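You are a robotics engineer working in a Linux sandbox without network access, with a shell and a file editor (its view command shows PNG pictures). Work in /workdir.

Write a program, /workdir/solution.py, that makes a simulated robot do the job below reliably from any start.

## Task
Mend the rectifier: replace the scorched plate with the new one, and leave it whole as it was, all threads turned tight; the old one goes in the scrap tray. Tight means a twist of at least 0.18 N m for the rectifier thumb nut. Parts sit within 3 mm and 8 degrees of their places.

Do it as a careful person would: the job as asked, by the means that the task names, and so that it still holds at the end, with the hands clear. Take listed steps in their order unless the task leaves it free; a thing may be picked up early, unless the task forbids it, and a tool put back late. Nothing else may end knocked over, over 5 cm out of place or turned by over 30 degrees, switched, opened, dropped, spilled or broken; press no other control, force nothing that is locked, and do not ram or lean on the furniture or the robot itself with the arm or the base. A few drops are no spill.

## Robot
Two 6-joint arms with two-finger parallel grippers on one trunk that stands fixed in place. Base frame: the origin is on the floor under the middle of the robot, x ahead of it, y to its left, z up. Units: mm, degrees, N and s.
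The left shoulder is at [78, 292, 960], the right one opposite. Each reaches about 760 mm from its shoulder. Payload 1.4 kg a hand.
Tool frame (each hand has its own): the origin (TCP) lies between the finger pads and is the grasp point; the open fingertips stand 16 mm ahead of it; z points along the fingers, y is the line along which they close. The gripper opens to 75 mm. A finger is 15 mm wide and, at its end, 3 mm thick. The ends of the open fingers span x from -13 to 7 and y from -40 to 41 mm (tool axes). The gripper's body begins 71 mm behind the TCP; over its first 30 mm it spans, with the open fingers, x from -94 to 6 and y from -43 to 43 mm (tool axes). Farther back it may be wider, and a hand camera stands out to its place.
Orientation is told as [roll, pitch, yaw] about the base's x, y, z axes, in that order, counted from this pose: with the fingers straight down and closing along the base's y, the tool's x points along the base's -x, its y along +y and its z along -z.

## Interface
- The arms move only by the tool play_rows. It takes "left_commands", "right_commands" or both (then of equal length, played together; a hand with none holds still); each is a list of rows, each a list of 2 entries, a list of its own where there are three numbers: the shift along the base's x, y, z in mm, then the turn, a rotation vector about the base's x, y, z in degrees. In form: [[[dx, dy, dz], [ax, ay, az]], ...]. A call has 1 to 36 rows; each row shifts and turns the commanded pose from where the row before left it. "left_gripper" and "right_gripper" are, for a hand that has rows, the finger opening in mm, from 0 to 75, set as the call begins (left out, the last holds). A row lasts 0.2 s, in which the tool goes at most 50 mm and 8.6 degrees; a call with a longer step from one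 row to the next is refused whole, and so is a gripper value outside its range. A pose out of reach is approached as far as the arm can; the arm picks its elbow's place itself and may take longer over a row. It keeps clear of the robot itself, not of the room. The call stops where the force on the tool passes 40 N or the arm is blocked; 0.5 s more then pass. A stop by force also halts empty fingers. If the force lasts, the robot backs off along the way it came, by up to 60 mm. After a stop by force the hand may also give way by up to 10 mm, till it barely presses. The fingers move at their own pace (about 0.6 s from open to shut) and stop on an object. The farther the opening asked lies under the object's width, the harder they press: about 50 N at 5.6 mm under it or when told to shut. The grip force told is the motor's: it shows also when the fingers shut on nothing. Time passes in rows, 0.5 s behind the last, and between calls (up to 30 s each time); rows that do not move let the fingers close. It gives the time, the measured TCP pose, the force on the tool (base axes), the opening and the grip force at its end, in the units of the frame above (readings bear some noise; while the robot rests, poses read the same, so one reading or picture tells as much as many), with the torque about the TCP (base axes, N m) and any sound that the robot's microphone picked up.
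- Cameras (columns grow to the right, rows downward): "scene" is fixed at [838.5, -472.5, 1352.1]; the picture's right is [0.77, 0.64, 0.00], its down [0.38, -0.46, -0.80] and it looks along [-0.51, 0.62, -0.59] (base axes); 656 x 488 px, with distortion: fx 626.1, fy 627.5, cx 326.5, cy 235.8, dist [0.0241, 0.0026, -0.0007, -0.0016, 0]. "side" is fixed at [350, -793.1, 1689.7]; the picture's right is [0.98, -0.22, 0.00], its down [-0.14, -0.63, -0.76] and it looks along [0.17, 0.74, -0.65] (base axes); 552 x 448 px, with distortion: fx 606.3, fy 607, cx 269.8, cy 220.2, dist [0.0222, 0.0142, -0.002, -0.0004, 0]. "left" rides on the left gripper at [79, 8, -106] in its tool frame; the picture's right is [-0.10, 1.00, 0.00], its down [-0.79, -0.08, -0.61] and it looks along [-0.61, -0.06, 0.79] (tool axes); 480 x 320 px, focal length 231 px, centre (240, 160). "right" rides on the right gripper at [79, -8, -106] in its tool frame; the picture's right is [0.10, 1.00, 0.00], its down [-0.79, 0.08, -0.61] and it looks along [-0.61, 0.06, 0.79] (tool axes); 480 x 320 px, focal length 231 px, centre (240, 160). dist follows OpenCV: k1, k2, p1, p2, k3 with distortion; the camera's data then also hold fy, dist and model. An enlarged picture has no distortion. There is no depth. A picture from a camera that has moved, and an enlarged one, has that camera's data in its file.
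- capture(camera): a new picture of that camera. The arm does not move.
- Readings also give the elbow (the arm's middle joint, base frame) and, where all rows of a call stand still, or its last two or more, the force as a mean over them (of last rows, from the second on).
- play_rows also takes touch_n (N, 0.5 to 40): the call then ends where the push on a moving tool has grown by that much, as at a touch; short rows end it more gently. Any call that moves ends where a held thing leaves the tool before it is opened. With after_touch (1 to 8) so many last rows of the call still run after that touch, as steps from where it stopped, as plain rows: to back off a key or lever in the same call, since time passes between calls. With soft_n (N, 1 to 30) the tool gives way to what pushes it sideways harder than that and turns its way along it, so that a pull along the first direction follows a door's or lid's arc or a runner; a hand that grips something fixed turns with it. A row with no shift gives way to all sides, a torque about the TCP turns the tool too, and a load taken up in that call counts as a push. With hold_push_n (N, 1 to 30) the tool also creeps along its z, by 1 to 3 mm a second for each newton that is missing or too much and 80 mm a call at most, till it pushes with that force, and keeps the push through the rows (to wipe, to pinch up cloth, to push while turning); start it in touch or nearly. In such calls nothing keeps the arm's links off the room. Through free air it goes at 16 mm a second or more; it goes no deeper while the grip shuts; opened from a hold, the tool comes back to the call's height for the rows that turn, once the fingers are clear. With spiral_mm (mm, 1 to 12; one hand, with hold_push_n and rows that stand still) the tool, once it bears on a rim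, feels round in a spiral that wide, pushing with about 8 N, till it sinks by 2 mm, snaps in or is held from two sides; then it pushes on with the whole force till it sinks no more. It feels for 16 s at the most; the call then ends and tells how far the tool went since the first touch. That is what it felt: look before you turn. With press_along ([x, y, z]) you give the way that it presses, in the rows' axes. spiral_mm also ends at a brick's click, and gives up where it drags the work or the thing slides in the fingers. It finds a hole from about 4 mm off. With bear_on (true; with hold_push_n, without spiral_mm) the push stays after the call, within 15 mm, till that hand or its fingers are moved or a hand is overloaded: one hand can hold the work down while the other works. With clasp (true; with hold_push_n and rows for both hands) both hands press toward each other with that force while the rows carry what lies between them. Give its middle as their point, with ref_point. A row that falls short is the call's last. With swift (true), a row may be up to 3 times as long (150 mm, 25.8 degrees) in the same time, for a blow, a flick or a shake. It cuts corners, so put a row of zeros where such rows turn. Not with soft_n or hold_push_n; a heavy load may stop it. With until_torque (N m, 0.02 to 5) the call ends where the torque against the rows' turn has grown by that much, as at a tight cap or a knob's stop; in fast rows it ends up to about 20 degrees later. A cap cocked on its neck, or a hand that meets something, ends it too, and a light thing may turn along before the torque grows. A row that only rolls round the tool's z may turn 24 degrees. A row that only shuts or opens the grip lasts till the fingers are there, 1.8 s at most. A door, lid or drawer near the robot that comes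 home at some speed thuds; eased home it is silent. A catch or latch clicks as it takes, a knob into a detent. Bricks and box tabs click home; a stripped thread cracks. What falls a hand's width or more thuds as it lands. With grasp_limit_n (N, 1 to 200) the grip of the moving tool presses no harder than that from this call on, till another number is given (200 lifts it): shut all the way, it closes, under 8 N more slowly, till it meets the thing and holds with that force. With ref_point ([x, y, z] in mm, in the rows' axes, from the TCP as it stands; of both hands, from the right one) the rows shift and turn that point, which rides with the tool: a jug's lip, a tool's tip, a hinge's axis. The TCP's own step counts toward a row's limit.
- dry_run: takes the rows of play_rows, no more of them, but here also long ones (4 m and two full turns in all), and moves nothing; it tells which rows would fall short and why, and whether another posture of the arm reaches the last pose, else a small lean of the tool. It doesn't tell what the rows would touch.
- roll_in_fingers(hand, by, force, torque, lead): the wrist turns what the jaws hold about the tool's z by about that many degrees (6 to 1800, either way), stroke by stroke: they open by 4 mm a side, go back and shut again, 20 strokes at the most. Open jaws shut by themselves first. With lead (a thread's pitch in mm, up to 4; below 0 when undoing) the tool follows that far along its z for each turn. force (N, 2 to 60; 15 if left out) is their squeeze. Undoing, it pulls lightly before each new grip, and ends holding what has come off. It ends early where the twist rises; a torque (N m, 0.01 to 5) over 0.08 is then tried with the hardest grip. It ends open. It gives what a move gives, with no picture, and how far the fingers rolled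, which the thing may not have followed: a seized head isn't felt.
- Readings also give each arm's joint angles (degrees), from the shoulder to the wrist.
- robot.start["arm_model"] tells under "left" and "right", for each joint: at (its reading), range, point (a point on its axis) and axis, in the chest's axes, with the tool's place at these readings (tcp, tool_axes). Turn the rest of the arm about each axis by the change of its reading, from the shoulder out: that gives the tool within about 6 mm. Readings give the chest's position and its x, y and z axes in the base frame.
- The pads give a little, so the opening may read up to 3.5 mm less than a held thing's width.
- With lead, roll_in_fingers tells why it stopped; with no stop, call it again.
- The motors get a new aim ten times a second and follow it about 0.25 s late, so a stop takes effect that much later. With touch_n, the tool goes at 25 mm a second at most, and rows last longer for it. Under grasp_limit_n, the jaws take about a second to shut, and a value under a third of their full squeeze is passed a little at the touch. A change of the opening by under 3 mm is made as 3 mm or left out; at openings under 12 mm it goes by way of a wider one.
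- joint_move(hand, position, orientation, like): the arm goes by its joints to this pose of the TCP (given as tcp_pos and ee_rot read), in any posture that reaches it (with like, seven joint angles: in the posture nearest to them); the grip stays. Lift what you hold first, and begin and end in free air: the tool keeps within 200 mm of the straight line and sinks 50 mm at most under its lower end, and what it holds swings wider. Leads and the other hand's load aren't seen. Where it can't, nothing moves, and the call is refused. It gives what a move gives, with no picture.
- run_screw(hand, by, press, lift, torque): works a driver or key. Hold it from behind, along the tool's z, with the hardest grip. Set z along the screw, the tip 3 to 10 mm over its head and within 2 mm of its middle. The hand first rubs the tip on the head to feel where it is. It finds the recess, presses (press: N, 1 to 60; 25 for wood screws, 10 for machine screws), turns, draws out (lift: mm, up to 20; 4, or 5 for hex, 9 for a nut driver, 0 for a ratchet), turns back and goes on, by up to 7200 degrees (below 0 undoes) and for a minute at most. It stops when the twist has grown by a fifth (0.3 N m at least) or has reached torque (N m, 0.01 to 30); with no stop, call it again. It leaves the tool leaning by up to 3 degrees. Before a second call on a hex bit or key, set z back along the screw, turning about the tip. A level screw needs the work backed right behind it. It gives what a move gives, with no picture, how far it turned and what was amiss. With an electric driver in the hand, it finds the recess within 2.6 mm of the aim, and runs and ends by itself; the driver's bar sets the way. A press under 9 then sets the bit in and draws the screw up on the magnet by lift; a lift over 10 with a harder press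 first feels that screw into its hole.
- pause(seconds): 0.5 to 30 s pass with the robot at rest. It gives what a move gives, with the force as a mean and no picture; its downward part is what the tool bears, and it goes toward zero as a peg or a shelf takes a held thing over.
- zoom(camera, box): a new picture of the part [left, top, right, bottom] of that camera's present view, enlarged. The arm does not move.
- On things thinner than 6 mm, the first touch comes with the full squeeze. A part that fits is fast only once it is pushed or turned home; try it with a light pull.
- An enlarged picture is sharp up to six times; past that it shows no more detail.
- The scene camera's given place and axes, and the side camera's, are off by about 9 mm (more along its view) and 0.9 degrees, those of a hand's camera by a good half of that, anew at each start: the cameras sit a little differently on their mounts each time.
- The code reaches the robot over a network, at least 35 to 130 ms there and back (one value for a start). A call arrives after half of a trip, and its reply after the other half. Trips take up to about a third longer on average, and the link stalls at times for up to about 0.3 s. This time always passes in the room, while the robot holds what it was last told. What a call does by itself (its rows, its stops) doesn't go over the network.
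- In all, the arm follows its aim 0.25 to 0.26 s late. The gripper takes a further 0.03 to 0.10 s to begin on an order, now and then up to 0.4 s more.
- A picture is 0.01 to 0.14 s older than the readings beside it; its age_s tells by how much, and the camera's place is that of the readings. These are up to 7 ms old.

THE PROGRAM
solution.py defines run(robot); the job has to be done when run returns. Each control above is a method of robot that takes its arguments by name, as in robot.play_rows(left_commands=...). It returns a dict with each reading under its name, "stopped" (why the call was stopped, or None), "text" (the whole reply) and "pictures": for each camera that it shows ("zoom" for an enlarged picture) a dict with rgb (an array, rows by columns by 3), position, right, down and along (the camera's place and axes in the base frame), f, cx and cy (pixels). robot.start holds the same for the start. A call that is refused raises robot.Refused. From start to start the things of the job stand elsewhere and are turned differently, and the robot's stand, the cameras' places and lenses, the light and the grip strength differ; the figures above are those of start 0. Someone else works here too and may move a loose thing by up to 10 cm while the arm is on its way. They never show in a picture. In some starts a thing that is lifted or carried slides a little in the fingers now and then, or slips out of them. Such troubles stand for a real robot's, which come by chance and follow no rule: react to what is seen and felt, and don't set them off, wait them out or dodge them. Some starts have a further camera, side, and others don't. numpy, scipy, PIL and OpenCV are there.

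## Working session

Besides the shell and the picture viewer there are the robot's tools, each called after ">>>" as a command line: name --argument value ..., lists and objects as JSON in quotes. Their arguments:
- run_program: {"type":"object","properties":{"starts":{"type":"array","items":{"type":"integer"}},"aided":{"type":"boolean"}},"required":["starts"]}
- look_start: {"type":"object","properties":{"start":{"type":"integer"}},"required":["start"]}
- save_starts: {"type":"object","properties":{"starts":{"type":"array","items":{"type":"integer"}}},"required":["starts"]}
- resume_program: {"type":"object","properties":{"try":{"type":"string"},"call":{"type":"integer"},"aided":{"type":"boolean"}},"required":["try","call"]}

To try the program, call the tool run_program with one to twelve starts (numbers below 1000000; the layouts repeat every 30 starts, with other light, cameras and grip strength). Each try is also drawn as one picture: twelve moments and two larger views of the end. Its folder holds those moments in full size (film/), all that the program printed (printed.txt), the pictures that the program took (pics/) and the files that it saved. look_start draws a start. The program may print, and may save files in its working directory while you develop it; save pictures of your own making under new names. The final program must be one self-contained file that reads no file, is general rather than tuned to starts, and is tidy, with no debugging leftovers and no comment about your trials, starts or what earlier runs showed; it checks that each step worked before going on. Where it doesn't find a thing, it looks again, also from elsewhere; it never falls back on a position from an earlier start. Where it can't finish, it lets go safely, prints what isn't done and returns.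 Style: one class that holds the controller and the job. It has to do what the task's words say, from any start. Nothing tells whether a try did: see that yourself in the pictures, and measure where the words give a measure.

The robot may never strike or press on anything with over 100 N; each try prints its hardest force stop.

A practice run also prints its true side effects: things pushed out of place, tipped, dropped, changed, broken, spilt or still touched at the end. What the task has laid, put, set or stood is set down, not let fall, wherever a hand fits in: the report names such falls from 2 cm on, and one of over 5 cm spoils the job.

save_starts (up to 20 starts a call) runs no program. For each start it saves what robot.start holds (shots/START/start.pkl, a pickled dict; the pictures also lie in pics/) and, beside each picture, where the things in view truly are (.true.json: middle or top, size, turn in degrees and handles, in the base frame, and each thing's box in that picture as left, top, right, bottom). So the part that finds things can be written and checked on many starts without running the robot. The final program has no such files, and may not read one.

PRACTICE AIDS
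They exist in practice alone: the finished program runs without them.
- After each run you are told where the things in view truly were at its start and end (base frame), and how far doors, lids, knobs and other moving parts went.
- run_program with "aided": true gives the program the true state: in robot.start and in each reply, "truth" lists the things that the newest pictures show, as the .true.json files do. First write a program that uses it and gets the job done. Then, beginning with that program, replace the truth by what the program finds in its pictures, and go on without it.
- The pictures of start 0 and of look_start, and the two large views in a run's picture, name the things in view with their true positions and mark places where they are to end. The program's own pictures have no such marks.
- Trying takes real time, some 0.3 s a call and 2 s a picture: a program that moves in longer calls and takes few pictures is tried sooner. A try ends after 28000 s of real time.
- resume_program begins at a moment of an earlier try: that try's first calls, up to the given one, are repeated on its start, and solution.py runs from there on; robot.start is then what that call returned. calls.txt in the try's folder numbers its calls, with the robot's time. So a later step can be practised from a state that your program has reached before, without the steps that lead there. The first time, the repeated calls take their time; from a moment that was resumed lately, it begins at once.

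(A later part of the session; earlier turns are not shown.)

```bash
cd /workdir; sed 's/F=.*g=/g=/; s/ stop=None//' runs/004_start3/printed.txt | cut -c1-420 | head -64; ls runs/004_start3/pics | grep png
```

```text
go [477. 209. 927.] t=2.4 p=[469.3, 213.6, 928.7] r=[0.0, -18.7, -42.9] g=75.0 0.1 q=[11.1, 26.3, 0.0, 83.1, 54.5, 80.3, -30.5] []
clock: 2.4
left_tcp_pos: [469.3, 213.6, 928.7]
left_ee_rot: [0.0, -18.7, -42.9]
left_contact_force: [-2.6, 0.8, -1.5]
left_wrist_torque: [0.05, 0.02, 0.0]
left_finger_gap: 75.0
left_gripper_force: 0.1
left_joint angles: [11.1, 26.3, 0.0, 83.1, 54.5, 80.3, -30.5]
left_elbow: [193.9, 274.0, 1197.0]
right_tcp_pos: [271.0, 15.0, 986.2]
right_ee_rot: [-0.1, -0.2, 1.0]
right_contact_force: [0.1, 0.4, -0.3]
right_wrist_torque: [0.01, 0.05, 0.0]
right_finger_gap: 75.0
right_gripper_force: 0.1
right_joint angles: [51.2, 31.2, 0.0, 63.2, 85.6, 90.2, 50.1]
right_elbow: [158.1, -178.0, 1186.0]
left joints allow a turn about the tool's z of: [80.0, -150.0]
chest position: [0.0, 0.0, 959.9]
chest axes: [[1.0, 0.0, 0.0], [0.0, 1.0, 0.0], [0.0, 0.0, 1.0]]
dict_keys(['stopped', 'text', 'clock', 'left_tcp_pos', 'left_ee_rot', 'left_contact_force', 'left_wrist_torque', 'left_finger_gap', 'left_gripper_force', 'left_joint angles', 'left_elbow', 'right_tcp_pos', 'right_ee_rot', 'right_contact_force', 'right_wrist_torque', 'right_finger_gap', 'right_gripper_force', 'right_joint angles', 'right_elbow', "left joints allow a turn about the tool's z of", 'chest position', 'ches
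step [0, 0, 0] (0, 0, 0) t=3.1 p=[470.0, 213.0, 929.1] r=[0.1, -18.9, -43.9] g=75.0 0.0 q=[11.1, 26.3, 0.0, 83.1, 54.5, 80.0, -31.3]
step [0, 0, 0] (0, 0, 0) t=3.9 p=[470.0, 212.9, 929.1] r=[0.1, -18.9, -43.9] g=75.0 0.1 q=[11.1, 26.3, 0.0, 83.1, 54.5, 80.0, -31.3]
step [0, 0, 0] (0, 0, 0) t=4.7 p=[470.2, 212.9, 929.3] r=[0.1, -18.9, -43.9] g=75.0 0.1 q=[11.1, 26.3, 0.0, 83.0, 54.5, 80.0, -31.4]
go [477. 209. 927.] t=5.4 p=[478.2, 208.5, 928.0] r=[-0.2, -20.0, -44.8] g=75.0 0.0 q=[11.1, 27.7, 0.0, 81.4, 54.1, 78.9, -32.1] []
go [477. 209. 927.] t=6.2 p=[480.9, 208.2, 928.4] r=[0.2, -20.7, -45.6] g=75.0 0.0 q=[11.0, 27.7, 0.0, 81.4, 53.4, 78.6, -32.7] []
step [1.0, 0, 0] (0, 0, 0) t=7.2 p=[481.4, 208.5, 928.4] r=[0.3, -20.8, -45.7] g=75.0 0.0 q=[11.0, 27.7, 0.0, 81.4, 53.4, 78.6, -32.9]
step [1.0, 0, 0] (0, 0, 0) t=8.0 p=[481.8, 208.4, 928.2] r=[0.3, -20.8, -45.8] g=75.0 0.0 q=[11.0, 27.7, 0.0, 81.4, 53.3, 78.6, -32.9]
step [1.0, 0, 0] (0, 0, 0) t=8.8 p=[481.9, 208.5, 928.1] r=[0.3, -20.8, -45.8] g=75.0 0.0 q=[11.0, 27.8, 0.0, 81.4, 53.3, 78.5, -33.0]
step [1.0, 0, 0] (0, 0, 0) t=9.5 p=[481.9, 208.9, 927.3] r=[0.2, -20.7, -45.8] g=75.0 0.1 q=[10.9, 27.9, 0.0, 81.4, 53.3, 78.5, -33.1]
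step [1.0, 0, 0] (0, 0, 0) t=10.3 p=[481.8, 208.9, 925.9] r=[0.1, -20.5, -45.8] g=75.0 0.1 q=[10.9, 28.1, 0.0, 81.4, 53.3, 78.5, -33.1]
step [1.0, 0, 0] (0, 0, 0) t=11.1 p=[483.1, 208.6, 926.1] r=[0.2, -20.7, -45.8] g=75.0 0.0 q=[10.9, 28.2, 0.0, 81.1, 53.3, 78.5, -33.1]
step [-1.0, 0, 0] (0, 0, 0) t=11.8 p=[483.0, 208.2, 926.2] r=[0.2, -20.7, -45.8] g=75.0 0.1 q=[11.0, 28.2, 0.0, 81.1, 53.3, 78.5, -33.1]
step [-1.0, 0, 0] (0, 0, 0) t=12.7 p=[483.1, 208.2, 926.4] r=[0.2, -20.7, -45.9] g=75.0 0.0 q=[11.0, 28.2, 0.0, 81.1, 53.3, 78.5, -33.1]
step [-1.0, 0, 0] (0, 0, 0) t=13.4 p=[483.1, 208.1, 926.5] r=[0.2, -20.7, -45.9] g=75.0 0.1 q=[11.0, 28.2, 0.0, 81.1, 53.3, 78.5, -33.1]
step [-1.0, 0, 0] (0, 0, 0) t=14.2 p=[483.3, 208.0, 926.6] r=[0.3, -20.8, -45.9] g=75.0 0.0 q=[11.0, 28.2, 0.0, 81.1, 53.3, 78.5, -33.1]
step [-1.0, 0, 0] (0, 0, 0) t=15.0 p=[483.3, 208.0, 926.5] r=[0.3, -20.8, -45.9] g=75.0 0.1 q=[11.0, 28.2, 0.0, 81.1, 53.3, 78.5, -33.1]
step [-1.0, 0, 0] (0, 0, 0) t=15.8 p=[483.4, 207.3, 926.5] r=[0.3, -20.8, -46.0] g=75.0 0.0 q=[11.1, 28.2, 0.0, 81.1, 53.2, 78.5, -33.1]
step [0, 1.0, 0] (0, 0, 0) t=16.6 p=[483.8, 208.0, 926.5] r=[0.3, -20.9, -45.9] g=75.0 0.1 q=[11.0, 28.2, 0.0, 81.2, 53.1, 78.5, -33.1]
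step [0, 1.0, 0] (0, 0, 0) t=17.4 p=[482.7, 208.6, 925.2] r=[0.2, -20.7, -45.8] g=75.0 0.1 q=[10.9, 28.2, 0.0, 81.4, 53.0, 78.5, -33.1]
step [0, 1.0, 0] (0, 0, 0) t=18.1 p=[482.8, 208.9, 925.1] r=[0.2, -20.7, -45.8] g=75.0 0.1 q=[10.9, 28.2, 0.0, 81.4, 53.0, 78.5, -33.1]
step [0, 1.0, 0] (0, 0, 0) t=18.9 p=[482.9, 209.3, 925.2] r=[0.2, -20.7, -45.8] g=75.0 0.0 q=[10.8, 28.2, 0.0, 81.4, 53.0, 78.5, -33.2]
step [0, 1.0, 0] (0, 0, 0) t=19.7 p=[482.9, 209.5, 925.1] r=[0.2, -20.7, -45.8] g=75.0 0.1 q=[10.8, 28.2, 0.0, 81.5, 53.0, 78.5, -33.2]
step [0, 1.0, 0] (0, 0, 0) t=20.4 p=[482.9, 209.5, 925.1] r=[0.2, -20.7, -45.8] g=75.0 0.1 q=[10.8, 28.2, 0.0, 81.5, 53.0, 78.5, -33.2]
step [0, -1.0, 0] (0, 0, 0) t=21.2 p=[482.9, 209.6, 925.1] r=[0.2, -20.7, -45.8] g=75.0 0.1 q=[10.8, 28.2, 0.0, 81.5, 53.0, 78.5, -33.2]
step [0, -1.0, 0] (0, 0, 0) t=22.0 p=[482.8, 209.4, 925.0] r=[0.2, -20.7, -45.8] g=75.0 0.1 q=[10.8, 28.2, 0.0, 81.5, 53.0, 78.5, -33.2]
step [0, -1.0, 0] (0, 0, 0) t=22.7 p=[482.9, 208.9, 925.0] r=[0.2, -20.7, -45.9] g=75.0 0.0 q=[10.9, 28.2, 0.0, 81.5, 53.0, 78.5, -33.2]
step [0, -1.0, 0] (0, 0, 0) t=23.5 p=[482.9, 208.7, 924.9] r=[0.2, -20.7, -45.9] g=75.0 0.0 q=[10.9, 28.2, 0.0, 81.5, 52.9, 78.5, -33.2]
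step [0, -1.0, 0] (0, 0, 0) t=24.3 p=[482.8, 208.5, 924.9] r=[0.2, -20.7, -46.0] g=75.0 0.0 q=[10.9, 28.2, 0.0, 81.5, 53.0, 78.5, -33.2]
step [0, -1.0, 0] (0, 0, 0) t=25.0 p=[482.6, 207.6, 924.9] r=[0.2, -20.7, -46.0] g=75.0 0.1 q=[11.0, 28.2, 0.0, 81.5, 53.0, 78.5, -33.2]
step [0, 0, 1.0] (0, 0, 0) t=25.8 p=[482.6, 207.8, 924.9] r=[0.2, -20.7, -46.0] g=75.0 0.1 q=[11.0, 28.2, 0.0, 81.5, 53.0, 78.5, -33.2]
step [0, 0, 1.0] (0, 0, 0) t=26.6 p=[482.5, 207.4, 924.9] r=[0.2, -20.7, -46.1] g=75.0 0.1 q=[11.1, 28.2, 0.0, 81.5, 53.0, 78.5, -33.2]
step [0, 0, 1.0] (0, 0, 0) t=27.4 p=[482.5, 207.7, 925.0] r=[0.2, -20.7, -46.0] g=75.0 0.1 q=[11.0, 28.2, 0.0, 81.5, 53.0, 78.5, -33.2]
step [0, 0, 1.0] (0, 0, 0) t=28.1 p=[482.6, 207.8, 925.0] r=[0.2, -20.7, -46.0] g=75.0 0.1 q=[11.0, 28.2, 0.0, 81.5, 53.0, 78.5, -33.2]
step [0, 0, 1.0] (0, 0, 0) t=28.9 p=[482.6, 207.9, 925.1] r=[0.2, -20.7, -46.0] g=75.0 0.1 q=[11.0, 28.1, 0.0, 81.5, 53.0, 78.5, -33.2]
step [0, 0, 1.0] (0, 0, 0) t=29.6 p=[482.5, 207.4, 925.2] r=[0.2, -20.7, -46.1] g=75.0 0.0 q=[11.1, 28.1, 0.0, 81.5, 53.0, 78.5, -33.2]
step [0, 0, -1.0] (0, 0, 0) t=30.4 p=[482.6, 207.6, 925.2] r=[0.2, -20.7, -46.0] g=75.0 0.0 q=[11.0, 28.1, 0.0, 81.5, 53.0, 78.5, -33.2]
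step [0, 0, -1.0] (0, 0, 0) t=31.2 p=[482.6, 207.7, 925.2] r=[0.2, -20.7, -46.0] g=75.0 0.0 q=[11.0, 28.1, 0.0, 81.5, 53.0, 78.5, -33.2]
step [0, 0, -1.0] (0, 0, 0) t=32.0 p=[482.7, 207.8, 925.2] r=[0.2, -20.8, -46.0] g=75.0 0.0 q=[11.0, 28.1, 0.0, 81.5, 53.0, 78.5, -33.2]
step [0, 0, -1.0] (0, 0, 0) t=32.7 p=[482.7, 207.8, 925.2] r=[0.2, -20.8, -46.0] g=75.0 0.1 q=[11.0, 28.1, 0.0, 81.5, 53.0, 78.5, -33.2]
step [0, 0, -1.0] (0, 0, 0) t=33.5 p=[482.7, 207.8, 925.1] r=[0.2, -20.8, -46.0] g=75.0 0.1 q=[11.0, 28.1, 0.0, 81.5, 53.0, 78.5, -33.2]
step [0, 0, -1.0] (0, 0, 0) t=34.3 p=[482.6, 207.8, 925.1] r=[0.2, -20.8, -46.0] g=75.0 0.2 q=[11.0, 28.1, 0.0, 81.5, 53.0, 78.5, -33.2]
step [0, 0, 0] (0, 0, 0) t=35.4 p=[482.6, 207.9, 925.0] r=[0.2, -20.7, -46.0] g=25.8 0.1 q=[11.0, 28.2, 0.0, 81.5, 53.0, 78.5, -33.2]
000_left.png
000_right.png
000_scene.png
000_side.png
008_left.png
009_zoom.png
010_zoom.png
011_zoom.png
055_left.png
056_zoom.png
060_zoom.png
061_zoom.png
062_zoom.png
```

```bash
cd /workdir; cat > dev/mont.py <<'E'
import cv2,numpy as np,sys
# usage: mont.py out cols width files...
out,cols,w=sys.argv[1],int(sys.argv[2]),int(sys.argv[3]); fs=sys.argv[4:]
ims=[]
for f in fs:
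    m=cv2.imread(f); h=int(w*0.7); s=min(w/m.shape[1],h/m.shape[0])
    m=cv2.resize(m,None,fx=s,fy=s,interpolation=cv2.INTER_CUBIC if s>1 else cv2.INTER_AREA)
    c=np.zeros((h,w,3),np.uint8); c[:m.shape[0],:m.shape[1]]=m[:h,:w]
    cv2.putText(c,f.split('/')[-1][:-4],(3,14),0,0.45,(0,255,255),1); ims.append(c)
while len(ims)%cols: ims.append(np.zeros_like(ims[0]))
cv2.imwrite(out,np.vstack([np.hstack(ims[k:k+cols]) for k in range(0,len(ims),cols)]))
E
cd runs/004_start3/pics; python3 ../../../dev/mont.py /workdir/pics/a.png 3 560 008_left.png 009_zoom.png 010_zoom.png 011_zoom.png 055_left.png 056_zoom.png 060_zoom.png 061_zoom.png 062_zoom.png; cat 056_zoom.json
```

```text
{"position": [410.3, 294.8, 996.3], "right": [0.7782, 0.6269, 0.0375], "down": [0.304, -0.4283, 0.851], "along": [0.5495, -0.6508, -0.5239], "f": 693.9, "cx": 240.0, "cy": 160.0, "age_s": 0.044}
```

View /workdir/pics/a.png

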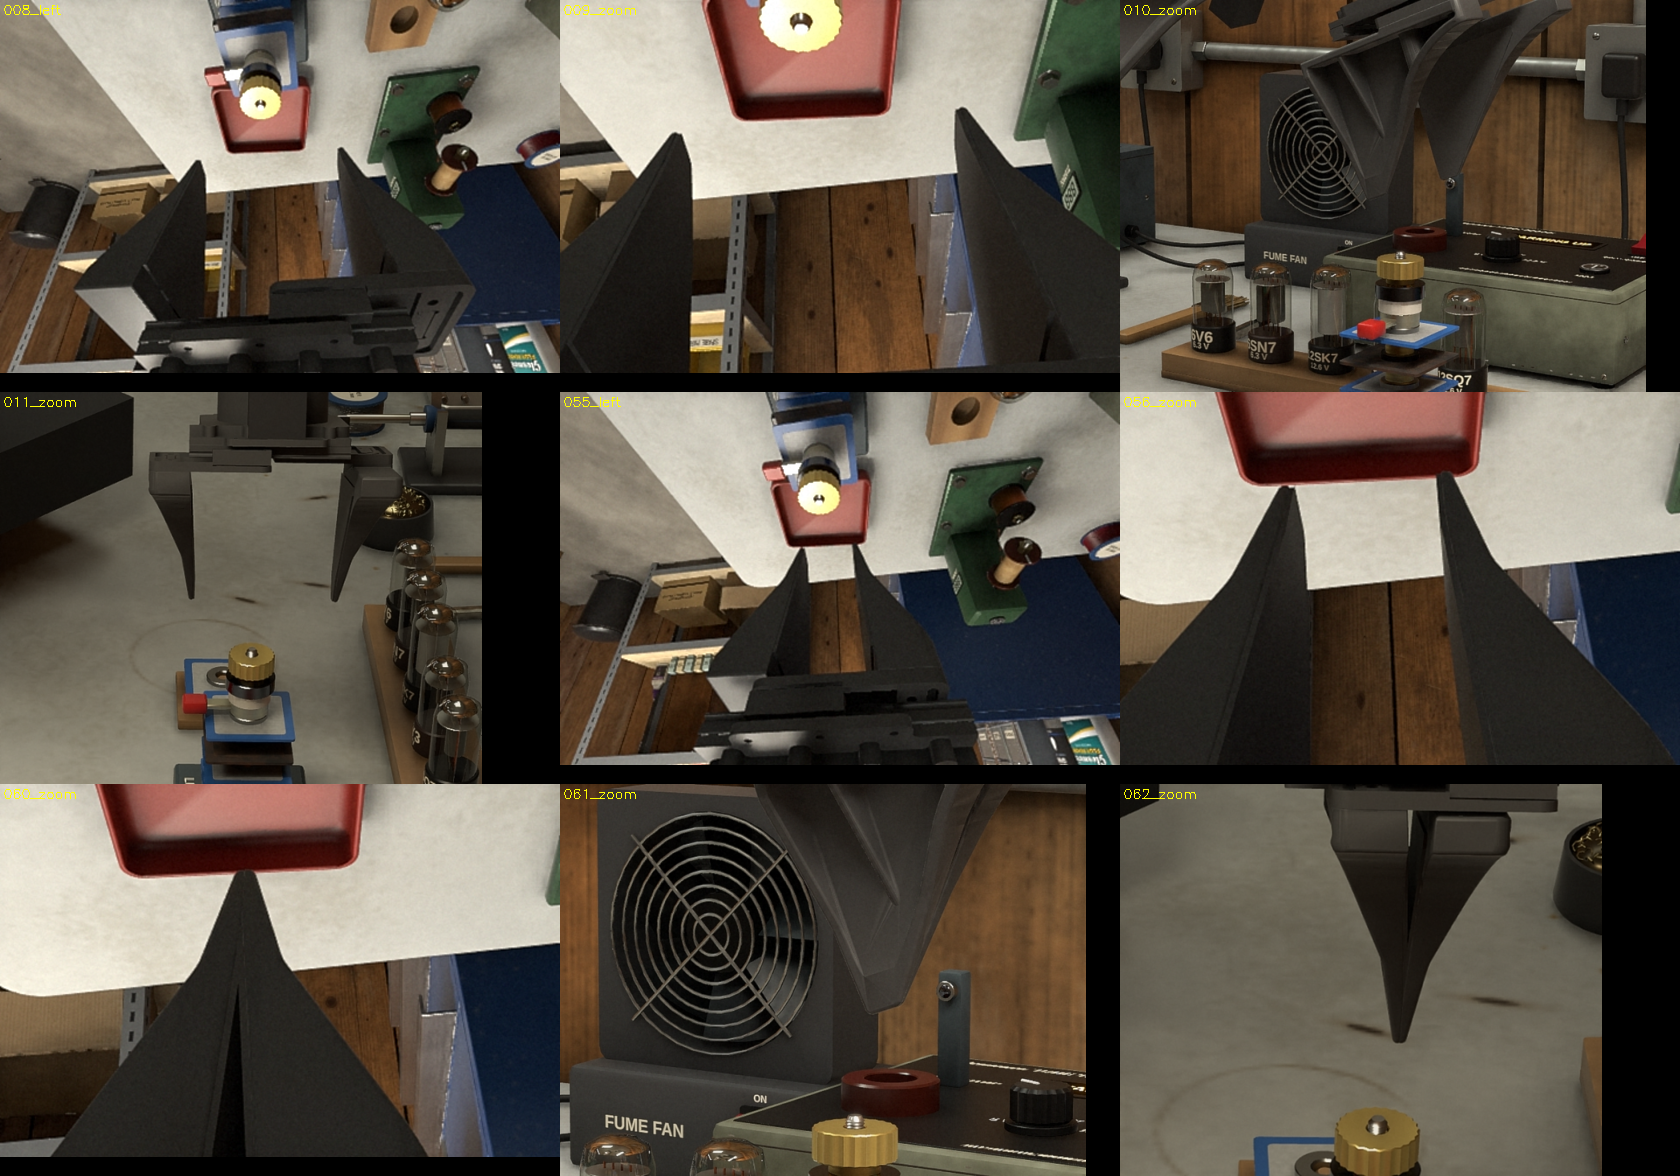

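```bash
cd /workdir; cat > solution.py <<'E'
import numpy as np, cv2, pickle, sys, time
sys.path.insert(0,'/workdir/dev')
from scipy.spatial.transform import Rotation as Rot
from scipy.optimize import least_squares
R0=np.array([[-1,0,0],[0,1,0],[0,0,-1.]])
def rpy(r): return Rot.from_euler('xyz',r,degrees=True).as_matrix()@R0
class Arm:
    def __init__(s,start,hand):
        m=start['arm_model'][hand]
        s.at=np.array(m['at']); s.rng=np.array(m['range']); s.pt=np.array(m['point']); s.ax=np.array(m['axis'])
        s.tcp=np.array(m['tcp']); s.R=Rot.from_matrix(np.array(m['tool_axes']).T).as_matrix()
        s.c=np.array(start['chest position']); s.C=np.array(start['chest axes']).T
        s.c=np.array([0,0,960.]); s.C=np.eye(3)
        s.idx=[0,1,3,4,5,6]
    def fk(s,q):
        p=s.tcp.copy(); R=s.R.copy()
        for j in reversed(s.idx):
            Q=Rot.from_rotvec(s.ax[j]/np.linalg.norm(s.ax[j])*np.radians(q[j]-s.at[j])).as_matrix()
            p=s.pt[j]+Q@(p-s.pt[j]); R=Q@R
        return s.c+s.C@p, s.C@R
    def ik(s,p,R,q0=None):
        q=np.array(s.at if q0 is None else q0,float)
        def f(x):
            q[s.idx]=x; a,B=s.fk(q)
            return np.r_[a-p,200*Rot.from_matrix(B@R.T).as_rotvec()]
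        lo=s.rng[s.idx,0].copy(); lo[2]=14; hi=s.rng[s.idx,1]
        r=least_squares(f,np.clip(q[s.idx],lo+.1,hi-.1),bounds=(lo,hi))
        q[s.idx]=r.x
        return q.copy(),np.linalg.norm(r.fun)
def run(robot):
    s=robot.start
    A=Arm(s,'left')
    T={t['name']:t for t in s['truth']}
    c=np.array(T['rectifier thumb nut']['centre'])
    st={'q':A.at.copy()}
    log=[]
    def play(qs,tag):
        p,R=A.fk(st['q']); rows=[]
        for q in qs:
            p2,R2=A.fk(q); rows.append([list(p2-p),list(np.degrees(Rot.from_matrix(R2@R.T).as_rotvec()))]); p,R=p2,R2
        st['q']=np.array(qs[-1])
        r=robot.play_rows(left_commands=rows)
        log.append((tag,st['q'].copy(),{k:v for k,v in r.items() if k.startswith('left') or k in('clock','stopped')}))
        return r
    q0,_=A.ik(c+[0,0,90],rpy([0,-20,-45]))
    a=st['q'].copy()
    play([a+(q0-a)*k/14 for k in range(1,15)],'go')
    for i in range(4): play([q0]*5,'hold')
    u=np.array([.1,.1,0,.1,.15,.15,.15])
    k=0
    for tgt in (20,-20,20):
        while k!=tgt:
            k+=np.sign(tgt-k); play([q0+k*u],'ramp')
    for i in range(4): play([q0+k*u]*10,'hold')
    rng=np.random.default_rng(0)
    for i in range(40):
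        q=q0+rng.uniform(-25,25,7)*u
        a=st['q'].copy()
        play([a+(q-a)*k/3 for k in range(1,4)],'rand')
        play([q],'rand2')
    for per in (1,2):
      for i in range(8):
        q=q0+rng.uniform(-15,15,7)*u
        a=st['q'].copy()
        play([a+(q-a)*k/3 for k in range(1,4)],'pre')
        n=24//per
        seq=[]
        for k in range(n):
            seq+=[q+u*(-1)**k*16*(1-k/n)]*per
        play(seq+[q],f'dither{per}')
    pickle.dump((log,A.__dict__),open('log.pkl','wb'))
E
```

```text
(no output)
```

>>> run_program --starts '[3,1]' --aided true

```text
start 3: the program crashed; ended at 177 s after 191 calls; force stops 0; side effects: none; picture: runs/005_start3/film.png
truly, at the start (base frame, mm): black lug middle [468.0, 199.0, 776.0], turned -45.0 degrees; rectifier plate middle [477.0, 209.0, 784.0], turned -45.0 degrees; plate spacer middle [477.0, 209.0, 792.0], turned -45.0 degrees; rectifier plate middle [477.0, 209.0, 800.0], turned -45.0 degrees; plate spacer middle [477.0, 209.0, 808.0], turned -45.0 degrees; new plate middle [368.0, 311.0, 760.0], turned -45.0 degrees; plate spacer middle [477.0, 209.0, 824.0], turned -45.0 degrees; rectifier plate middle [477.0, 209.0, 832.0], turned -45.0 degrees; red lug middle [468.0, 199.0, 840.0], turned -45.0 degrees; stack insulator middle [477.0, 209.0, 848.0], turned -45.0 degrees; pressure ring middle [477.0, 209.0, 856.0], turned -45.0 degrees; rectifier thumb nut middle [477.0, 209.0, 867.0], turned -45.0 degrees; scorched plate middle [477.0, 209.0, 816.0], turned -45.0 degrees; scrap top [555.0, 105.0, 744.0], turned -51.0 degrees; plate rest middle [368.0, 311.0, 751.0], turned -45.0 degrees; vacuum tube middle [442.0, 421.0, 787.0], turned -45.0 degrees
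truly, at the end (base frame, mm): black lug middle [468.0, 199.0, 776.0], turned -45.0 degrees; rectifier plate middle [477.0, 209.0, 784.0], turned -45.0 degrees; plate spacer middle [477.0, 209.0, 792.0], turned -45.0 degrees; rectifier plate middle [477.0, 209.0, 800.0], turned -45.0 degrees; plate spacer middle [477.0, 209.0, 808.0], turned -45.0 degrees; new plate middle [368.0, 311.0, 760.0], turned -45.0 degrees; plate spacer middle [477.0, 209.0, 824.0], turned -45.0 degrees; rectifier plate middle [477.0, 209.0, 832.0], turned -45.0 degrees; red lug middle [468.0, 199.0, 840.0], turned -45.0 degrees; stack insulator middle [477.0, 209.0, 848.0], turned -45.0 degrees; pressure ring middle [477.0, 209.0, 856.0], turned -45.0 degrees; rectifier thumb nut middle [477.0, 209.0, 867.0], turned -45.0 degrees; scorched plate middle [477.0, 209.0, 816.0], turned -45.0 degrees; scrap top [555.0, 105.0, 744.0], turned -51.0 degrees; rectifier block middle [477.0, 209.0, 809.0], turned -45.0 degrees; vacuum tube middle [548.0, 315.0, 787.0], turned -45.0 degrees
Traceback (most recent call last):
  File "solution.py", line 70, in run
    play(seq+[q],f'dither{per}')
    ~~~~^^^^^^^^^^^^^^^^^^^^^^^^
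  File "solution.py", line 42, in play
    r=robot.play_rows(left_commands=rows)
Refused: row 2 steps farther than a row can; nothing moved

start 1: the program crashed; ended at 191 s after 191 calls; force stops 0; side effects: none; picture: runs/005_start1/film.png
truly, at the start (base frame, mm): black lug middle [503.0, 93.0, 776.0], turned -45.0 degrees; rectifier plate middle [513.0, 103.0, 784.0], turned -45.0 degrees; rectifier plate middle [513.0, 103.0, 800.0], turned -45.0 degrees; new plate middle [403.0, 205.0, 760.0], turned -45.0 degrees; rectifier plate middle [513.0, 103.0, 832.0], turned -45.0 degrees; red lug middle [503.0, 93.0, 840.0], turned -45.0 degrees; stack insulator middle [513.0, 103.0, 848.0], turned -45.0 degrees; pressure ring middle [513.0, 103.0, 856.0], turned -45.0 degrees; rectifier thumb nut middle [513.0, 103.0, 867.0], turned -45.0 degrees; scorched plate middle [513.0, 103.0, 816.0], turned -45.0 degrees; scrap top [551.0, -54.0, 744.0], turned -32.0 degrees; plate rest middle [403.0, 205.0, 751.0], turned -45.0 degrees; vacuum tube middle [477.0, 315.0, 787.0], turned -45.0 degrees; vacuum tube middle [442.0, 350.0, 785.0], turned -45.0 degrees; vacuum tube middle [513.0, 279.0, 789.0], turned -45.0 degrees; vacuum tube middle [548.0, 244.0, 785.0], turned -45.0 degrees
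truly, at the end (base frame, mm): black lug middle [503.0, 93.0, 776.0], turned -45.0 degrees; rectifier plate middle [513.0, 103.0, 784.0], turned -45.0 degrees; rectifier plate middle [513.0, 103.0, 800.0], turned -45.0 degrees; new plate middle [403.0, 205.0, 760.0], turned -45.0 degrees; rectifier plate middle [513.0, 103.0, 832.0], turned -45.0 degrees; red lug middle [503.0, 93.0, 840.0], turned -45.0 degrees; stack insulator middle [513.0, 103.0, 848.0], turned -45.0 degrees; pressure ring middle [513.0, 103.0, 856.0], turned -45.0 degrees; rectifier thumb nut middle [513.0, 103.0, 867.0], turned -45.0 degrees; scorched plate middle [513.0, 103.0, 816.0], turned -45.0 degrees; scrap top [551.0, -54.0, 744.0], turned -32.0 degrees; rectifier block middle [513.0, 103.0, 809.0], turned -45.0 degrees; vacuum tube middle [583.0, 209.0, 787.0], turned -45.0 degrees; vacuum tube middle [548.0, 244.0, 785.0], turned -45.0 degrees; vacuum tube middle [513.0, 279.0, 789.0], turned -45.0 degrees; plate rest middle [403.0, 205.0, 751.0], turned -45.0 degrees
truly, parts that move: winder spindle turns from 0 (shut) to 360 (open) degrees: 0 at the start, 0 to 0 on the way, 0 at the end
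Traceback (most recent call last):
  File "solution.py", line 70, in run
    play(seq+[q],f'dither{per}')
    ~~~~^^^^^^^^^^^^^^^^^^^^^^^^
  File "solution.py", line 42, in play
    r=robot.play_rows(left_commands=rows)
Refused: row 2 steps farther than a row can; nothing moved
```

```bash
cd /workdir; ls runs runs/005*; python3 -c "import matplotlib; print(matplotlib.__version__)"
```

```text
runs:
003_start3
003_start9
004_start3
005_start1
005_start3

runs/005_start1:
calls.txt
film
film.png
pics
printed.txt
solution.py

runs/005_start3:
calls.txt
film
film.png
pics
printed.txt
solution.pyTraceback (most recent call last):
  File "<string>", line 1, in <module>
    import matplotlib; print(matplotlib.__version__)
    ^^^^^^^^^^^^^^^^^
ModuleNotFoundError: No module named 'matplotlib'
```

```bash
cd /workdir; python3 - <<'E'
s=open('solution.py').read()
s=s.replace("def run(robot):\n","log=[]\ndef run(robot):\n    try: run2(robot)\n    finally: pickle.dump(log,open('log.pkl','wb'))\ndef run2(robot):\n").replace("    log=[]\n    def play","    def play")
s=s.replace("    pickle.dump((log,A.__dict__),open('log.pkl','wb'))\n","")
s=s.replace("for tgt in (20,-20,20):","for tgt in (8,-8,8):").replace("k+=np.sign(tgt-k); play([q0+k*u],'ramp')","k+=np.sign(tgt-k); play([q0+2*k*u],'ramp')").replace("play([q0+k*u]*10,'hold')","play([q0+2*k*u]*8,'hold')")
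s=s.replace("for i in range(40):","for i in range(20):").replace("for i in range(8):","for i in range(5):")
s=s.replace("seq+=[q+u*(-1)**k*16*(1-k/n)]*per","seq+=[q+u*np.array([1,1,0,1,1,1,1])*(-1)**k*13*(1-k/n)]*per")
s=s.replace("for i in range(4): play([q0]*5,'hold')","for i in range(3): play([q0]*3,'hold')")
s=s.replace("r=robot.play_rows(left_commands=rows)","t0=time.time(); r=robot.play_rows(left_commands=rows); r['left_wall']=time.time()-t0")
open('solution.py','w').write(s)
E
tail -5 runs/005_start3/calls.txt; ls -la --time-style=full-iso runs/005_start3 runs/005_start1 | grep -E "calls|solution|film.png"
```

```text
186 173.3 s play_rows
187 174.1 s play_rows
188 175.2 s play_rows
189 176.0 s play_rows
190 177.2 s play_rows
-rw-r--r-- 1 agent agent    3961 1970-01-01 00:00:00.000000000 +0000 calls.txt
-rw-r--r-- 1 agent agent 1383255 1970-01-01 00:00:00.000000000 +0000 film.png
-rw-r--r-- 1 agent agent    2905 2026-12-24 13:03:22.110022821 +0000 solution.py
-rw-r--r-- 1 agent agent    3957 1970-01-01 00:00:00.000000000 +0000 calls.txt
-rw-r--r-- 1 agent agent 1314116 1970-01-01 00:00:00.000000000 +0000 film.png
-rw-r--r-- 1 agent agent    2905 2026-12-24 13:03:21.970664124 +0000 solution.py
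```

>>> run_program --starts '[3,1]' --aided true

```text
start 3: the program crashed; ended at 87 s after 90 calls; force stops 0; side effects: none; picture: runs/006_start3/film.png
truly, at the start (base frame, mm): black lug middle [468.0, 199.0, 776.0], turned -45.0 degrees; rectifier plate middle [477.0, 209.0, 784.0], turned -45.0 degrees; plate spacer middle [477.0, 209.0, 792.0], turned -45.0 degrees; rectifier plate middle [477.0, 209.0, 800.0], turned -45.0 degrees; plate spacer middle [477.0, 209.0, 808.0], turned -45.0 degrees; new plate middle [368.0, 311.0, 760.0], turned -45.0 degrees; plate spacer middle [477.0, 209.0, 824.0], turned -45.0 degrees; rectifier plate middle [477.0, 209.0, 832.0], turned -45.0 degrees; red lug middle [468.0, 199.0, 840.0], turned -45.0 degrees; stack insulator middle [477.0, 209.0, 848.0], turned -45.0 degrees; pressure ring middle [477.0, 209.0, 856.0], turned -45.0 degrees; rectifier thumb nut middle [477.0, 209.0, 867.0], turned -45.0 degrees; scorched plate middle [477.0, 209.0, 816.0], turned -45.0 degrees; scrap top [555.0, 105.0, 744.0], turned -51.0 degrees; plate rest middle [368.0, 311.0, 751.0], turned -45.0 degrees; vacuum tube middle [442.0, 421.0, 787.0], turned -45.0 degrees
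truly, at the end (base frame, mm): black lug middle [468.0, 199.0, 776.0], turned -45.0 degrees; rectifier plate middle [477.0, 209.0, 784.0], turned -45.0 degrees; plate spacer middle [477.0, 209.0, 792.0], turned -45.0 degrees; rectifier plate middle [477.0, 209.0, 800.0], turned -45.0 degrees; plate spacer middle [477.0, 209.0, 808.0], turned -45.0 degrees; new plate middle [368.0, 311.0, 760.0], turned -45.0 degrees; plate spacer middle [477.0, 209.0, 824.0], turned -45.0 degrees; rectifier plate middle [477.0, 209.0, 832.0], turned -45.0 degrees; red lug middle [468.0, 199.0, 840.0], turned -45.0 degrees; stack insulator middle [477.0, 209.0, 848.0], turned -45.0 degrees; pressure ring middle [477.0, 209.0, 856.0], turned -45.0 degrees; rectifier thumb nut middle [477.0, 209.0, 867.0], turned -45.0 degrees; scorched plate middle [477.0, 209.0, 816.0], turned -45.0 degrees; scrap top [555.0, 105.0, 744.0], turned -51.0 degrees; rectifier block middle [477.0, 209.0, 809.0], turned -45.0 degrees; vacuum tube middle [548.0, 315.0, 787.0], turned -45.0 degrees
Traceback (most recent call last):
  File "solution.py", line 32, in run
    try: run2(robot)
         ~~~~^^^^^^^
  File "solution.py", line 73, in run2
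    play(seq+[q],f'dither{per}')
    ~~~~^^^^^^^^^^^^^^^^^^^^^^^^
  File "solution.py", line 45, in play
    t0=time.time(); r=robot.play_rows(left_commands=rows); r['left_wall']=time.time()-t0
                      ~~~~~~~~~~~~~~~^^^^^^^^^^^^^^^^^^^^
Refused: row 2 steps farther than a row can; nothing moved

start 1: the program crashed; ended at 93 s after 90 calls; force stops 0; side effects: none; picture: runs/006_start1/film.png
truly, at the start (base frame, mm): black lug middle [503.0, 93.0, 776.0], turned -45.0 degrees; rectifier plate middle [513.0, 103.0, 784.0], turned -45.0 degrees; rectifier plate middle [513.0, 103.0, 800.0], turned -45.0 degrees; new plate middle [403.0, 205.0, 760.0], turned -45.0 degrees; rectifier plate middle [513.0, 103.0, 832.0], turned -45.0 degrees; red lug middle [503.0, 93.0, 840.0], turned -45.0 degrees; stack insulator middle [513.0, 103.0, 848.0], turned -45.0 degrees; pressure ring middle [513.0, 103.0, 856.0], turned -45.0 degrees; rectifier thumb nut middle [513.0, 103.0, 867.0], turned -45.0 degrees; scorched plate middle [513.0, 103.0, 816.0], turned -45.0 degrees; scrap top [551.0, -54.0, 744.0], turned -32.0 degrees; plate rest middle [403.0, 205.0, 751.0], turned -45.0 degrees; vacuum tube middle [477.0, 315.0, 787.0], turned -45.0 degrees; vacuum tube middle [442.0, 350.0, 785.0], turned -45.0 degrees; vacuum tube middle [513.0, 279.0, 789.0], turned -45.0 degrees; vacuum tube middle [548.0, 244.0, 785.0], turned -45.0 degrees
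truly, at the end (base frame, mm): black lug middle [503.0, 93.0, 776.0], turned -45.0 degrees; rectifier plate middle [513.0, 103.0, 784.0], turned -45.0 degrees; rectifier plate middle [513.0, 103.0, 800.0], turned -45.0 degrees; new plate middle [403.0, 205.0, 760.0], turned -45.0 degrees; rectifier plate middle [513.0, 103.0, 832.0], turned -45.0 degrees; red lug middle [503.0, 93.0, 840.0], turned -45.0 degrees; stack insulator middle [513.0, 103.0, 848.0], turned -45.0 degrees; pressure ring middle [513.0, 103.0, 856.0], turned -45.0 degrees; rectifier thumb nut middle [513.0, 103.0, 867.0], turned -45.0 degrees; scorched plate middle [513.0, 103.0, 816.0], turned -45.0 degrees; scrap top [551.0, -54.0, 744.0], turned -32.0 degrees; rectifier block middle [513.0, 103.0, 809.0], turned -45.0 degrees; vacuum tube middle [583.0, 209.0, 787.0], turned -45.0 degrees; vacuum tube middle [548.0, 244.0, 785.0], turned -45.0 degrees; vacuum tube middle [513.0, 279.0, 789.0], turned -45.0 degrees; winder spindle middle [742.0, 128.0, 845.0], turned to 0.0 degrees (shut 0.0, open 360.0)
truly, parts that move: winder spindle turns from 0 (shut) to 360 (open) degrees: 0 at the start, 0 to 0 on the way, 0 at the end
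Traceback (most recent call last):
  File "solution.py", line 32, in run
    try: run2(robot)
         ~~~~^^^^^^^
  File "solution.py", line 73, in run2
    play(seq+[q],f'dither{per}')
    ~~~~^^^^^^^^^^^^^^^^^^^^^^^^
  File "solution.py", line 45, in play
    t0=time.time(); r=robot.play_rows(left_commands=rows); r['left_wall']=time.time()-t0
                      ~~~~~~~~~~~~~~~^^^^^^^^^^^^^^^^^^^^
Refused: row 2 steps farther than a row can; nothing moved
```

```bash
cd /workdir; ls -la --time-style=full-iso runs/006* | grep -E "calls|log"
```

```text
-rw-r--r-- 1 agent agent    1764 1970-01-01 00:00:00.000000000 +0000 calls.txt
-rw-r--r-- 1 agent agent   53751 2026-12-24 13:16:54.682267490 +0000 log.pkl
-rw-r--r-- 1 agent agent    1763 1970-01-01 00:00:00.000000000 +0000 calls.txt
-rw-r--r-- 1 agent agent   53751 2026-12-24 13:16:49.956055703 +0000 log.pkl
```

```bash
cd /workdir; cat > dev/an1.py <<'E'
import pickle,sys,numpy as np
sys.path.insert(0,'dev')
from kin import *
np.set_printoptions(precision=2,suppress=True,linewidth=200)
for run,st in (('006_start3',3),('006_start1',1)):
    log=pickle.load(open(f'runs/{run}/log.pkl','rb'))
    s=pickle.load(open(f'shots/{st}/start.pkl','rb'))
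    A=Arm(s,'left'); A.c=np.array([0,0,960.]); A.C=np.eye(3); A.R=Rot.from_matrix(A.R).as_matrix()
    print(run,'wall',np.round([l[2]['left_wall'] for l in log[:12]],2), sum(l[2]['left_wall'] for l in log))
    prev=None;res=[]
    for k,(tag,q,r) in enumerate(log):
        qm=np.array(r['left_joint angles']); p,R=A.fk(qm)
        res.append(p-r['left_tcp_pos'])
        if st==3 and (tag!='ramp' or k%2==0) and k<72: print(tag,r['clock'],'cmd',(q-log[0][1])[A.idx],'err',(qm-q)[A.idx])
    print('fk res',np.mean(res,0),np.std(res,0))
    # residual in direction of travel
    E=[]
    for k in range(1,len(log)):
        if log[k][0]=='rand':
            q=log[k][1]; qp=np.array(log[k-1][2]['left_joint angles']); 
            E.append(np.c_[q-qp,np.array(log[k][2]['left_joint angles'])-q,np.array(log[k+1][2]['left_joint angles'])-q])
    E=np.array(E)
    for j in A.idx:
        o=np.argsort(E[:,j,0]); print('j',j,'step',E[o,j,0].round(1)); print('     err',E[o,j,1].round(1))
E
python3 dev/an1.py
```

```text
006_start3 wall [3.83 1.01 0.98 1.77 0.74 0.65 0.66 0.62 0.74 0.72 1.43 0.63] 90.0146312713623
go 3.4 cmd [0. 0. 0. 0. 0. 0.] err [-0.15 -1.27  1.64  0.55  1.09  1.42]
hold 4.6 cmd [0. 0. 0. 0. 0. 0.] err [-0.05 -1.27  1.44  0.45  0.99  1.02]
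hold 5.7 cmd [0. 0. 0. 0. 0. 0.] err [-0.05 -1.27  1.44  0.45  0.99  1.02]
hold 6.9 cmd [0. 0. 0. 0. 0. 0.] err [-0.05 -1.27  1.44  0.45  0.99  1.02]
ramp 7.7 cmd [0.2 0.2 0.2 0.3 0.3 0.3] err [-0.25 -0.97  1.04  0.15  0.69  0.72]
ramp 9.2 cmd [0.6 0.6 0.6 0.9 0.9 0.9] err [-0.25 -0.97  0.54 -0.45  0.09  0.12]
ramp 10.7 cmd [1.  1.  1.  1.5 1.5 1.5] err [-0.35 -1.07  0.24 -0.65 -0.41 -0.38]
ramp 12.3 cmd [1.4 1.4 1.4 2.1 2.1 2.1] err [-0.45 -1.37  0.24 -1.15 -0.71 -0.68]
ramp 13.8 cmd [1.4 1.4 1.4 2.1 2.1 2.1] err [-0.25 -1.07  0.24 -0.35 -0.51 -0.28]
ramp 15.3 cmd [1.  1.  1.  1.5 1.5 1.5] err [ 0.05 -0.67  0.64  0.25 -0.01  0.22]
ramp 16.9 cmd [0.6 0.6 0.6 0.9 0.9 0.9] err [ 0.15 -0.27  0.94  0.75  0.49  0.72]
ramp 18.5 cmd [0.2 0.2 0.2 0.3 0.3 0.3] err [0.45 0.13 0.94 0.65 0.99 0.72]
ramp 20.0 cmd [-0.2 -0.2 -0.2 -0.3 -0.3 -0.3] err [0.35 0.43 0.94 0.85 0.99 0.82]
ramp 21.6 cmd [-0.6 -0.6 -0.6 -0.9 -0.9 -0.9] err [0.45 0.83 0.94 0.95 0.79 0.72]
ramp 23.1 cmd [-1.  -1.  -1.  -1.5 -1.5 -1.5] err [0.65 1.23 1.04 0.45 1.09 0.82]
ramp 24.6 cmd [-1.4 -1.4 -1.4 -2.1 -2.1 -2.1] err [0.35 1.53 0.74 0.85 0.79 0.92]
ramp 26.2 cmd [-1.4 -1.4 -1.4 -2.1 -2.1 -2.1] err [0.25 0.93 0.74 0.05 0.49 0.52]
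ramp 27.8 cmd [-1.  -1.  -1.  -1.5 -1.5 -1.5] err [-0.05  0.53  0.34 -0.55 -0.11  0.02]
ramp 29.3 cmd [-0.6 -0.6 -0.6 -0.9 -0.9 -0.9] err [-0.25  0.13 -0.06 -0.75 -0.51 -0.48]
ramp 30.9 cmd [-0.2 -0.2 -0.2 -0.3 -0.3 -0.3] err [-0.45 -0.17 -0.46 -0.65 -0.71 -0.88]
ramp 32.4 cmd [0.2 0.2 0.2 0.3 0.3 0.3] err [-0.15 -0.57  0.04 -1.05 -0.61 -0.48]
ramp 33.9 cmd [0.6 0.6 0.6 0.9 0.9 0.9] err [-0.55 -0.97 -0.26 -0.65 -0.81 -0.88]
ramp 35.5 cmd [1.  1.  1.  1.5 1.5 1.5] err [-0.35 -1.27 -0.66 -0.55 -0.61 -0.58]
ramp 37.0 cmd [1.4 1.4 1.4 2.1 2.1 2.1] err [-0.45 -1.27 -0.16 -0.85 -0.71 -0.78]
hold 39.9 cmd [1.6 1.6 1.6 2.4 2.4 2.4] err [-0.35 -0.87 -0.36 -0.25 -0.81 -0.68]
hold 42.1 cmd [1.6 1.6 1.6 2.4 2.4 2.4] err [-0.35 -0.87 -0.36 -0.25 -0.81 -0.68]
hold 44.2 cmd [1.6 1.6 1.6 2.4 2.4 2.4] err [-0.35 -0.77 -0.36 -0.25 -0.81 -0.68]
hold 46.4 cmd [1.6 1.6 1.6 2.4 2.4 2.4] err [-0.35 -0.77 -0.36 -0.25 -0.81 -0.58]
rand 47.6 cmd [ 0.68 -1.15 -2.42  2.35  3.1   0.8 ] err [ 0.17  1.28  0.96 -0.2  -0.61  0.62]
rand2 48.4 cmd [ 0.68 -1.15 -2.42  2.35  3.1   0.8 ] err [ 0.07  1.18  0.96 -0.2  -0.61  0.22]
rand 49.5 cmd [ 1.15  0.22  1.58 -3.73  2.68 -3.5 ] err [-0.1  -0.09 -1.63  1.58 -0.3   0.92]
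rand2 50.3 cmd [ 1.15  0.22  1.58 -3.73  2.68 -3.5 ] err [-0.1  -0.09 -1.53  1.18 -0.3   0.62]
rand 51.6 cmd [ 1.15 -1.62  0.21 -1.5  -0.58 -3.54] err [-0.1   1.35  0.04 -0.65  0.97  0.56]
rand2 52.4 cmd [ 1.15 -1.62  0.21 -1.5  -0.58 -3.54] err [-0.1   1.35  0.04 -0.65  0.67  0.56]
rand 53.6 cmd [-1.88  0.85  0.58 -0.87  3.73  3.61] err [ 0.23 -0.92 -0.33 -0.78 -0.94 -1.09]
rand2 54.4 cmd [-1.88  0.85  0.58 -0.87  3.73  3.61] err [ 0.23 -0.62 -0.33 -0.38 -0.54 -0.59]
rand 55.5 cmd [ 0.93  0.75 -0.56 -2.74  1.66  0.19] err [-0.18 -0.52  0.8   0.79  0.82  1.03]
rand2 56.3 cmd [ 0.93  0.75 -0.56 -2.74  1.66  0.19] err [-0.18 -0.52  0.8   0.79  0.82  0.93]
rand 57.5 cmd [-0.95 -0.07  2.17 -1.07  0.54 -1.34] err [ 0.2   0.3  -0.33 -0.88  0.95  0.86]
rand2 58.2 cmd [-0.95 -0.07  2.17 -1.07  0.54 -1.34] err [ 0.2   0.3  -0.33 -0.88  0.85  0.76]
rand 59.4 cmd [ 0.47 -0.81  1.95 -2.05  0.92 -3.12] err [-0.42  0.94 -0.11  0.1   0.46  0.74]
rand2 60.1 cmd [ 0.47 -0.81  1.95 -2.05  0.92 -3.12] err [-0.32  0.94 -0.11  0.1   0.46  0.64]
rand 61.3 cmd [ 1.66  1.44  1.88 -3.31 -1.23 -2.62] err [-0.31 -1.21  0.06  0.76  0.81  0.24]
rand2 62.1 cmd [ 1.66  1.44  1.88 -3.31 -1.23 -2.62] err [-0.31 -1.21  0.06  0.56  0.71  0.24]
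rand 63.3 cmd [-0.25  1.48 -2.24 -0.72 -2.26 -3.07] err [ 0.2  -0.95  0.78 -0.73  0.85  0.39]
rand2 64.0 cmd [-0.25  1.48 -2.24 -0.72 -2.26 -3.07] err [ 0.2  -0.95  0.78 -0.43  0.75  0.39]
rand 65.2 cmd [ 0.4  -1.01 -1.5   3.32 -1.01 -2.96] err [-0.15  1.34  0.05 -1.17 -0.4   0.28]
rand2 66.0 cmd [ 0.4  -1.01 -1.5   3.32 -1.01 -2.96] err [-0.15  1.24  0.05 -1.07 -0.4   0.28]
rand 67.1 cmd [ 0.65  2.14  2.27 -0.   -0.56  0.9 ] err [-0.4  -1.01 -0.43  0.65 -0.75 -1.08]
rand2 67.9 cmd [ 0.65  2.14  2.27 -0.   -0.56  0.9 ] err [-0.4  -1.01 -0.23  0.35 -0.75 -0.78]
rand 69.1 cmd [ 2.48  2.24  1.29 -0.02  0.22  2.14] err [-0.33 -1.12  0.66  0.37 -0.73 -0.72]
rand2 69.8 cmd [ 2.48  2.24  1.29 -0.02  0.22  2.14] err [-0.23 -1.12  0.66  0.37 -0.63 -0.62]
fk res [ 0.05  0.02 -0.04] [0.21 0.24 0.25]
j 0 step [-3.  -2.9 -2.7 -1.7 -1.7 -1.6 -1.4 -0.6 -0.1  0.1  0.4  0.4  0.5  0.6  1.2  1.5  2.2  2.6  2.8  3.9]
     err [ 0.2  0.2 -0.   0.2  0.3  0.2  0.1  0.2  0.  -0.1 -0.4 -0.1 -0.2 -0.3 -0.4 -0.3 -0.3 -0.2 -0.3 -0.2]
j 1 step [-3.6 -3.  -2.  -1.8 -1.5 -1.  -1.  -0.3 -0.2  0.   0.2  0.2  0.5  0.6  1.1  1.1  1.3  1.3  1.9  2.6]
     err [ 1.5  1.1  1.3  1.4  1.3  0.9  0.9  0.3  0.1 -0.  -0.1 -0.2 -0.5 -0.4 -1.1 -0.9 -1.  -1.2 -1.  -0.9]
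j 3 step [-4.2 -3.7 -3.4 -3.1 -2.  -0.8 -0.8 -0.   0.   0.1  0.2  0.2  0.3  0.5  1.2  1.4  1.9  2.5  3.   3.7]
     err [ 0.8  1.   1.1  1.4  0.9  0.8  0.7  0.   0.1 -0.1  0.  -0.2 -0.3 -0.4 -0.  -0.2 -0.3 -0.3 -1.6 -0.4]
j 4 step [-5.9 -3.2 -2.3 -1.9 -1.5 -1.4 -0.8 -0.6 -0.5 -0.4 -0.1  0.1  0.2  0.9  0.9  1.   1.3  2.   4.5  5.6]
     err [ 1.6  0.7  0.7  0.8  0.8  0.8  0.6  0.3  0.3  0.4  0.1 -0.1 -0.2 -0.9 -0.9 -0.6 -0.8 -0.7 -1.2 -1.2]
j 5 step [-4.7 -3.4 -3.  -2.6 -1.9 -1.7 -1.6 -1.5 -0.5  0.2  0.4  0.5  0.9  1.5  1.5  2.1  2.5  3.6  3.7  5.1]
     err [ 1.1  1.   1.   0.8  0.9  0.8  0.8  0.8  0.5 -0.3 -0.3 -0.4 -0.8 -0.6 -0.7 -0.9 -0.8 -0.9 -0.8 -1. ]
j 6 step [-4.6 -4.5 -3.9 -2.8 -2.7 -2.5 -2.5 -2.3 -1.  -0.7 -0.7 -0.3 -0.1  1.2  1.7  2.   3.6  3.7  5.5  6.6]
     err [ 0.9  0.9  1.   1.   0.7  0.7  0.9  0.8  0.6  0.4  0.6  0.3  0.2 -0.7 -0.9 -0.7 -1.1 -0.9 -1.  -1.1]
006_start1 wall [3.68 1.05 1.03 1.74 1.06 0.73 1.07 0.78 0.68 1.47 0.89 0.82] 96.53733801841736
fk res [0.08 0.01 0.14] [0.19 0.25 0.3 ]
j 0 step [-3.  -2.9 -2.5 -1.8 -1.6 -1.6 -1.3 -0.5 -0.1  0.1  0.4  0.4  0.4  0.6  1.3  1.6  2.1  2.3  2.6  3.8]
     err [ 0.5  0.3  0.2  0.3  0.1  0.2  0.4  0.1  0.  -0.1 -0.3 -0.1 -0.1 -0.3 -0.4 -0.3 -0.4 -0.2 -0.3 -0.4]
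j 1 step [-3.3 -3.3 -1.9 -1.9 -1.5 -1.5 -1.2 -1.2 -0.9 -0.6 -0.   0.1  0.2  0.8  0.9  1.1  1.4  1.4  1.7  2.6]
     err [ 1.6  2.6  1.4  1.8  1.5  1.4  1.1  1.2  0.9  0.6  0.  -0.2 -0.3 -0.7 -0.9 -1.1 -1.3 -1.3 -1.  -0.7]
j 3 step [-4.4 -3.9 -3.8 -1.9 -1.1 -1.  -0.6 -0.4 -0.   0.1  0.4  0.4  0.5  0.6  0.9  2.1  2.5  3.   3.9  4.4]
     err [ 1.9  1.2 -1.   1.8  0.1  0.9  0.8  0.3 -0.2 -0.2 -0.5 -0.2 -0.3  0.  -0.6 -0.3 -2.1 -0.7 -0.5 -2.4]
j 4 step [-5.6 -3.5 -3.2 -2.9 -1.5 -1.5 -1.3 -1.  -0.9 -0.8 -0.7 -0.3  0.5  0.9  1.4  1.4  1.4  1.9  5.   5.5]
     err [ 0.9  0.9  2.   1.1  0.7  1.1  1.   0.3  0.8  0.7  0.6  0.3  0.1 -0.5 -1.  -0.9 -0.8 -1.3 -1.2 -0.9]
j 5 step [-4.6 -3.9 -3.1 -2.3 -1.9 -1.8 -1.7 -1.5 -0.1  0.2  0.6  0.7  0.8  1.1  1.3  2.2  2.7  3.7  3.8  5.5]
     err [ 1.   0.7  0.7  0.9  0.7  0.5  0.8  0.5  0.1 -0.2 -0.3 -0.3 -0.5 -0.7 -0.7 -0.6 -0.9 -0.8 -0.5 -0.8]
j 6 step [-4.9 -4.6 -3.8 -2.9 -2.6 -2.5 -2.3 -2.1 -1.2 -0.8 -0.6 -0.5 -0.2  1.1  1.6  1.8  3.4  3.5  5.3  6.4]
     err [ 1.   0.9  1.1  0.9  0.8  0.8  0.7  0.6  0.7  0.7  0.6  0.5  0.2 -0.7 -0.7 -0.7 -0.7 -1.  -1.1 -0.9]
```

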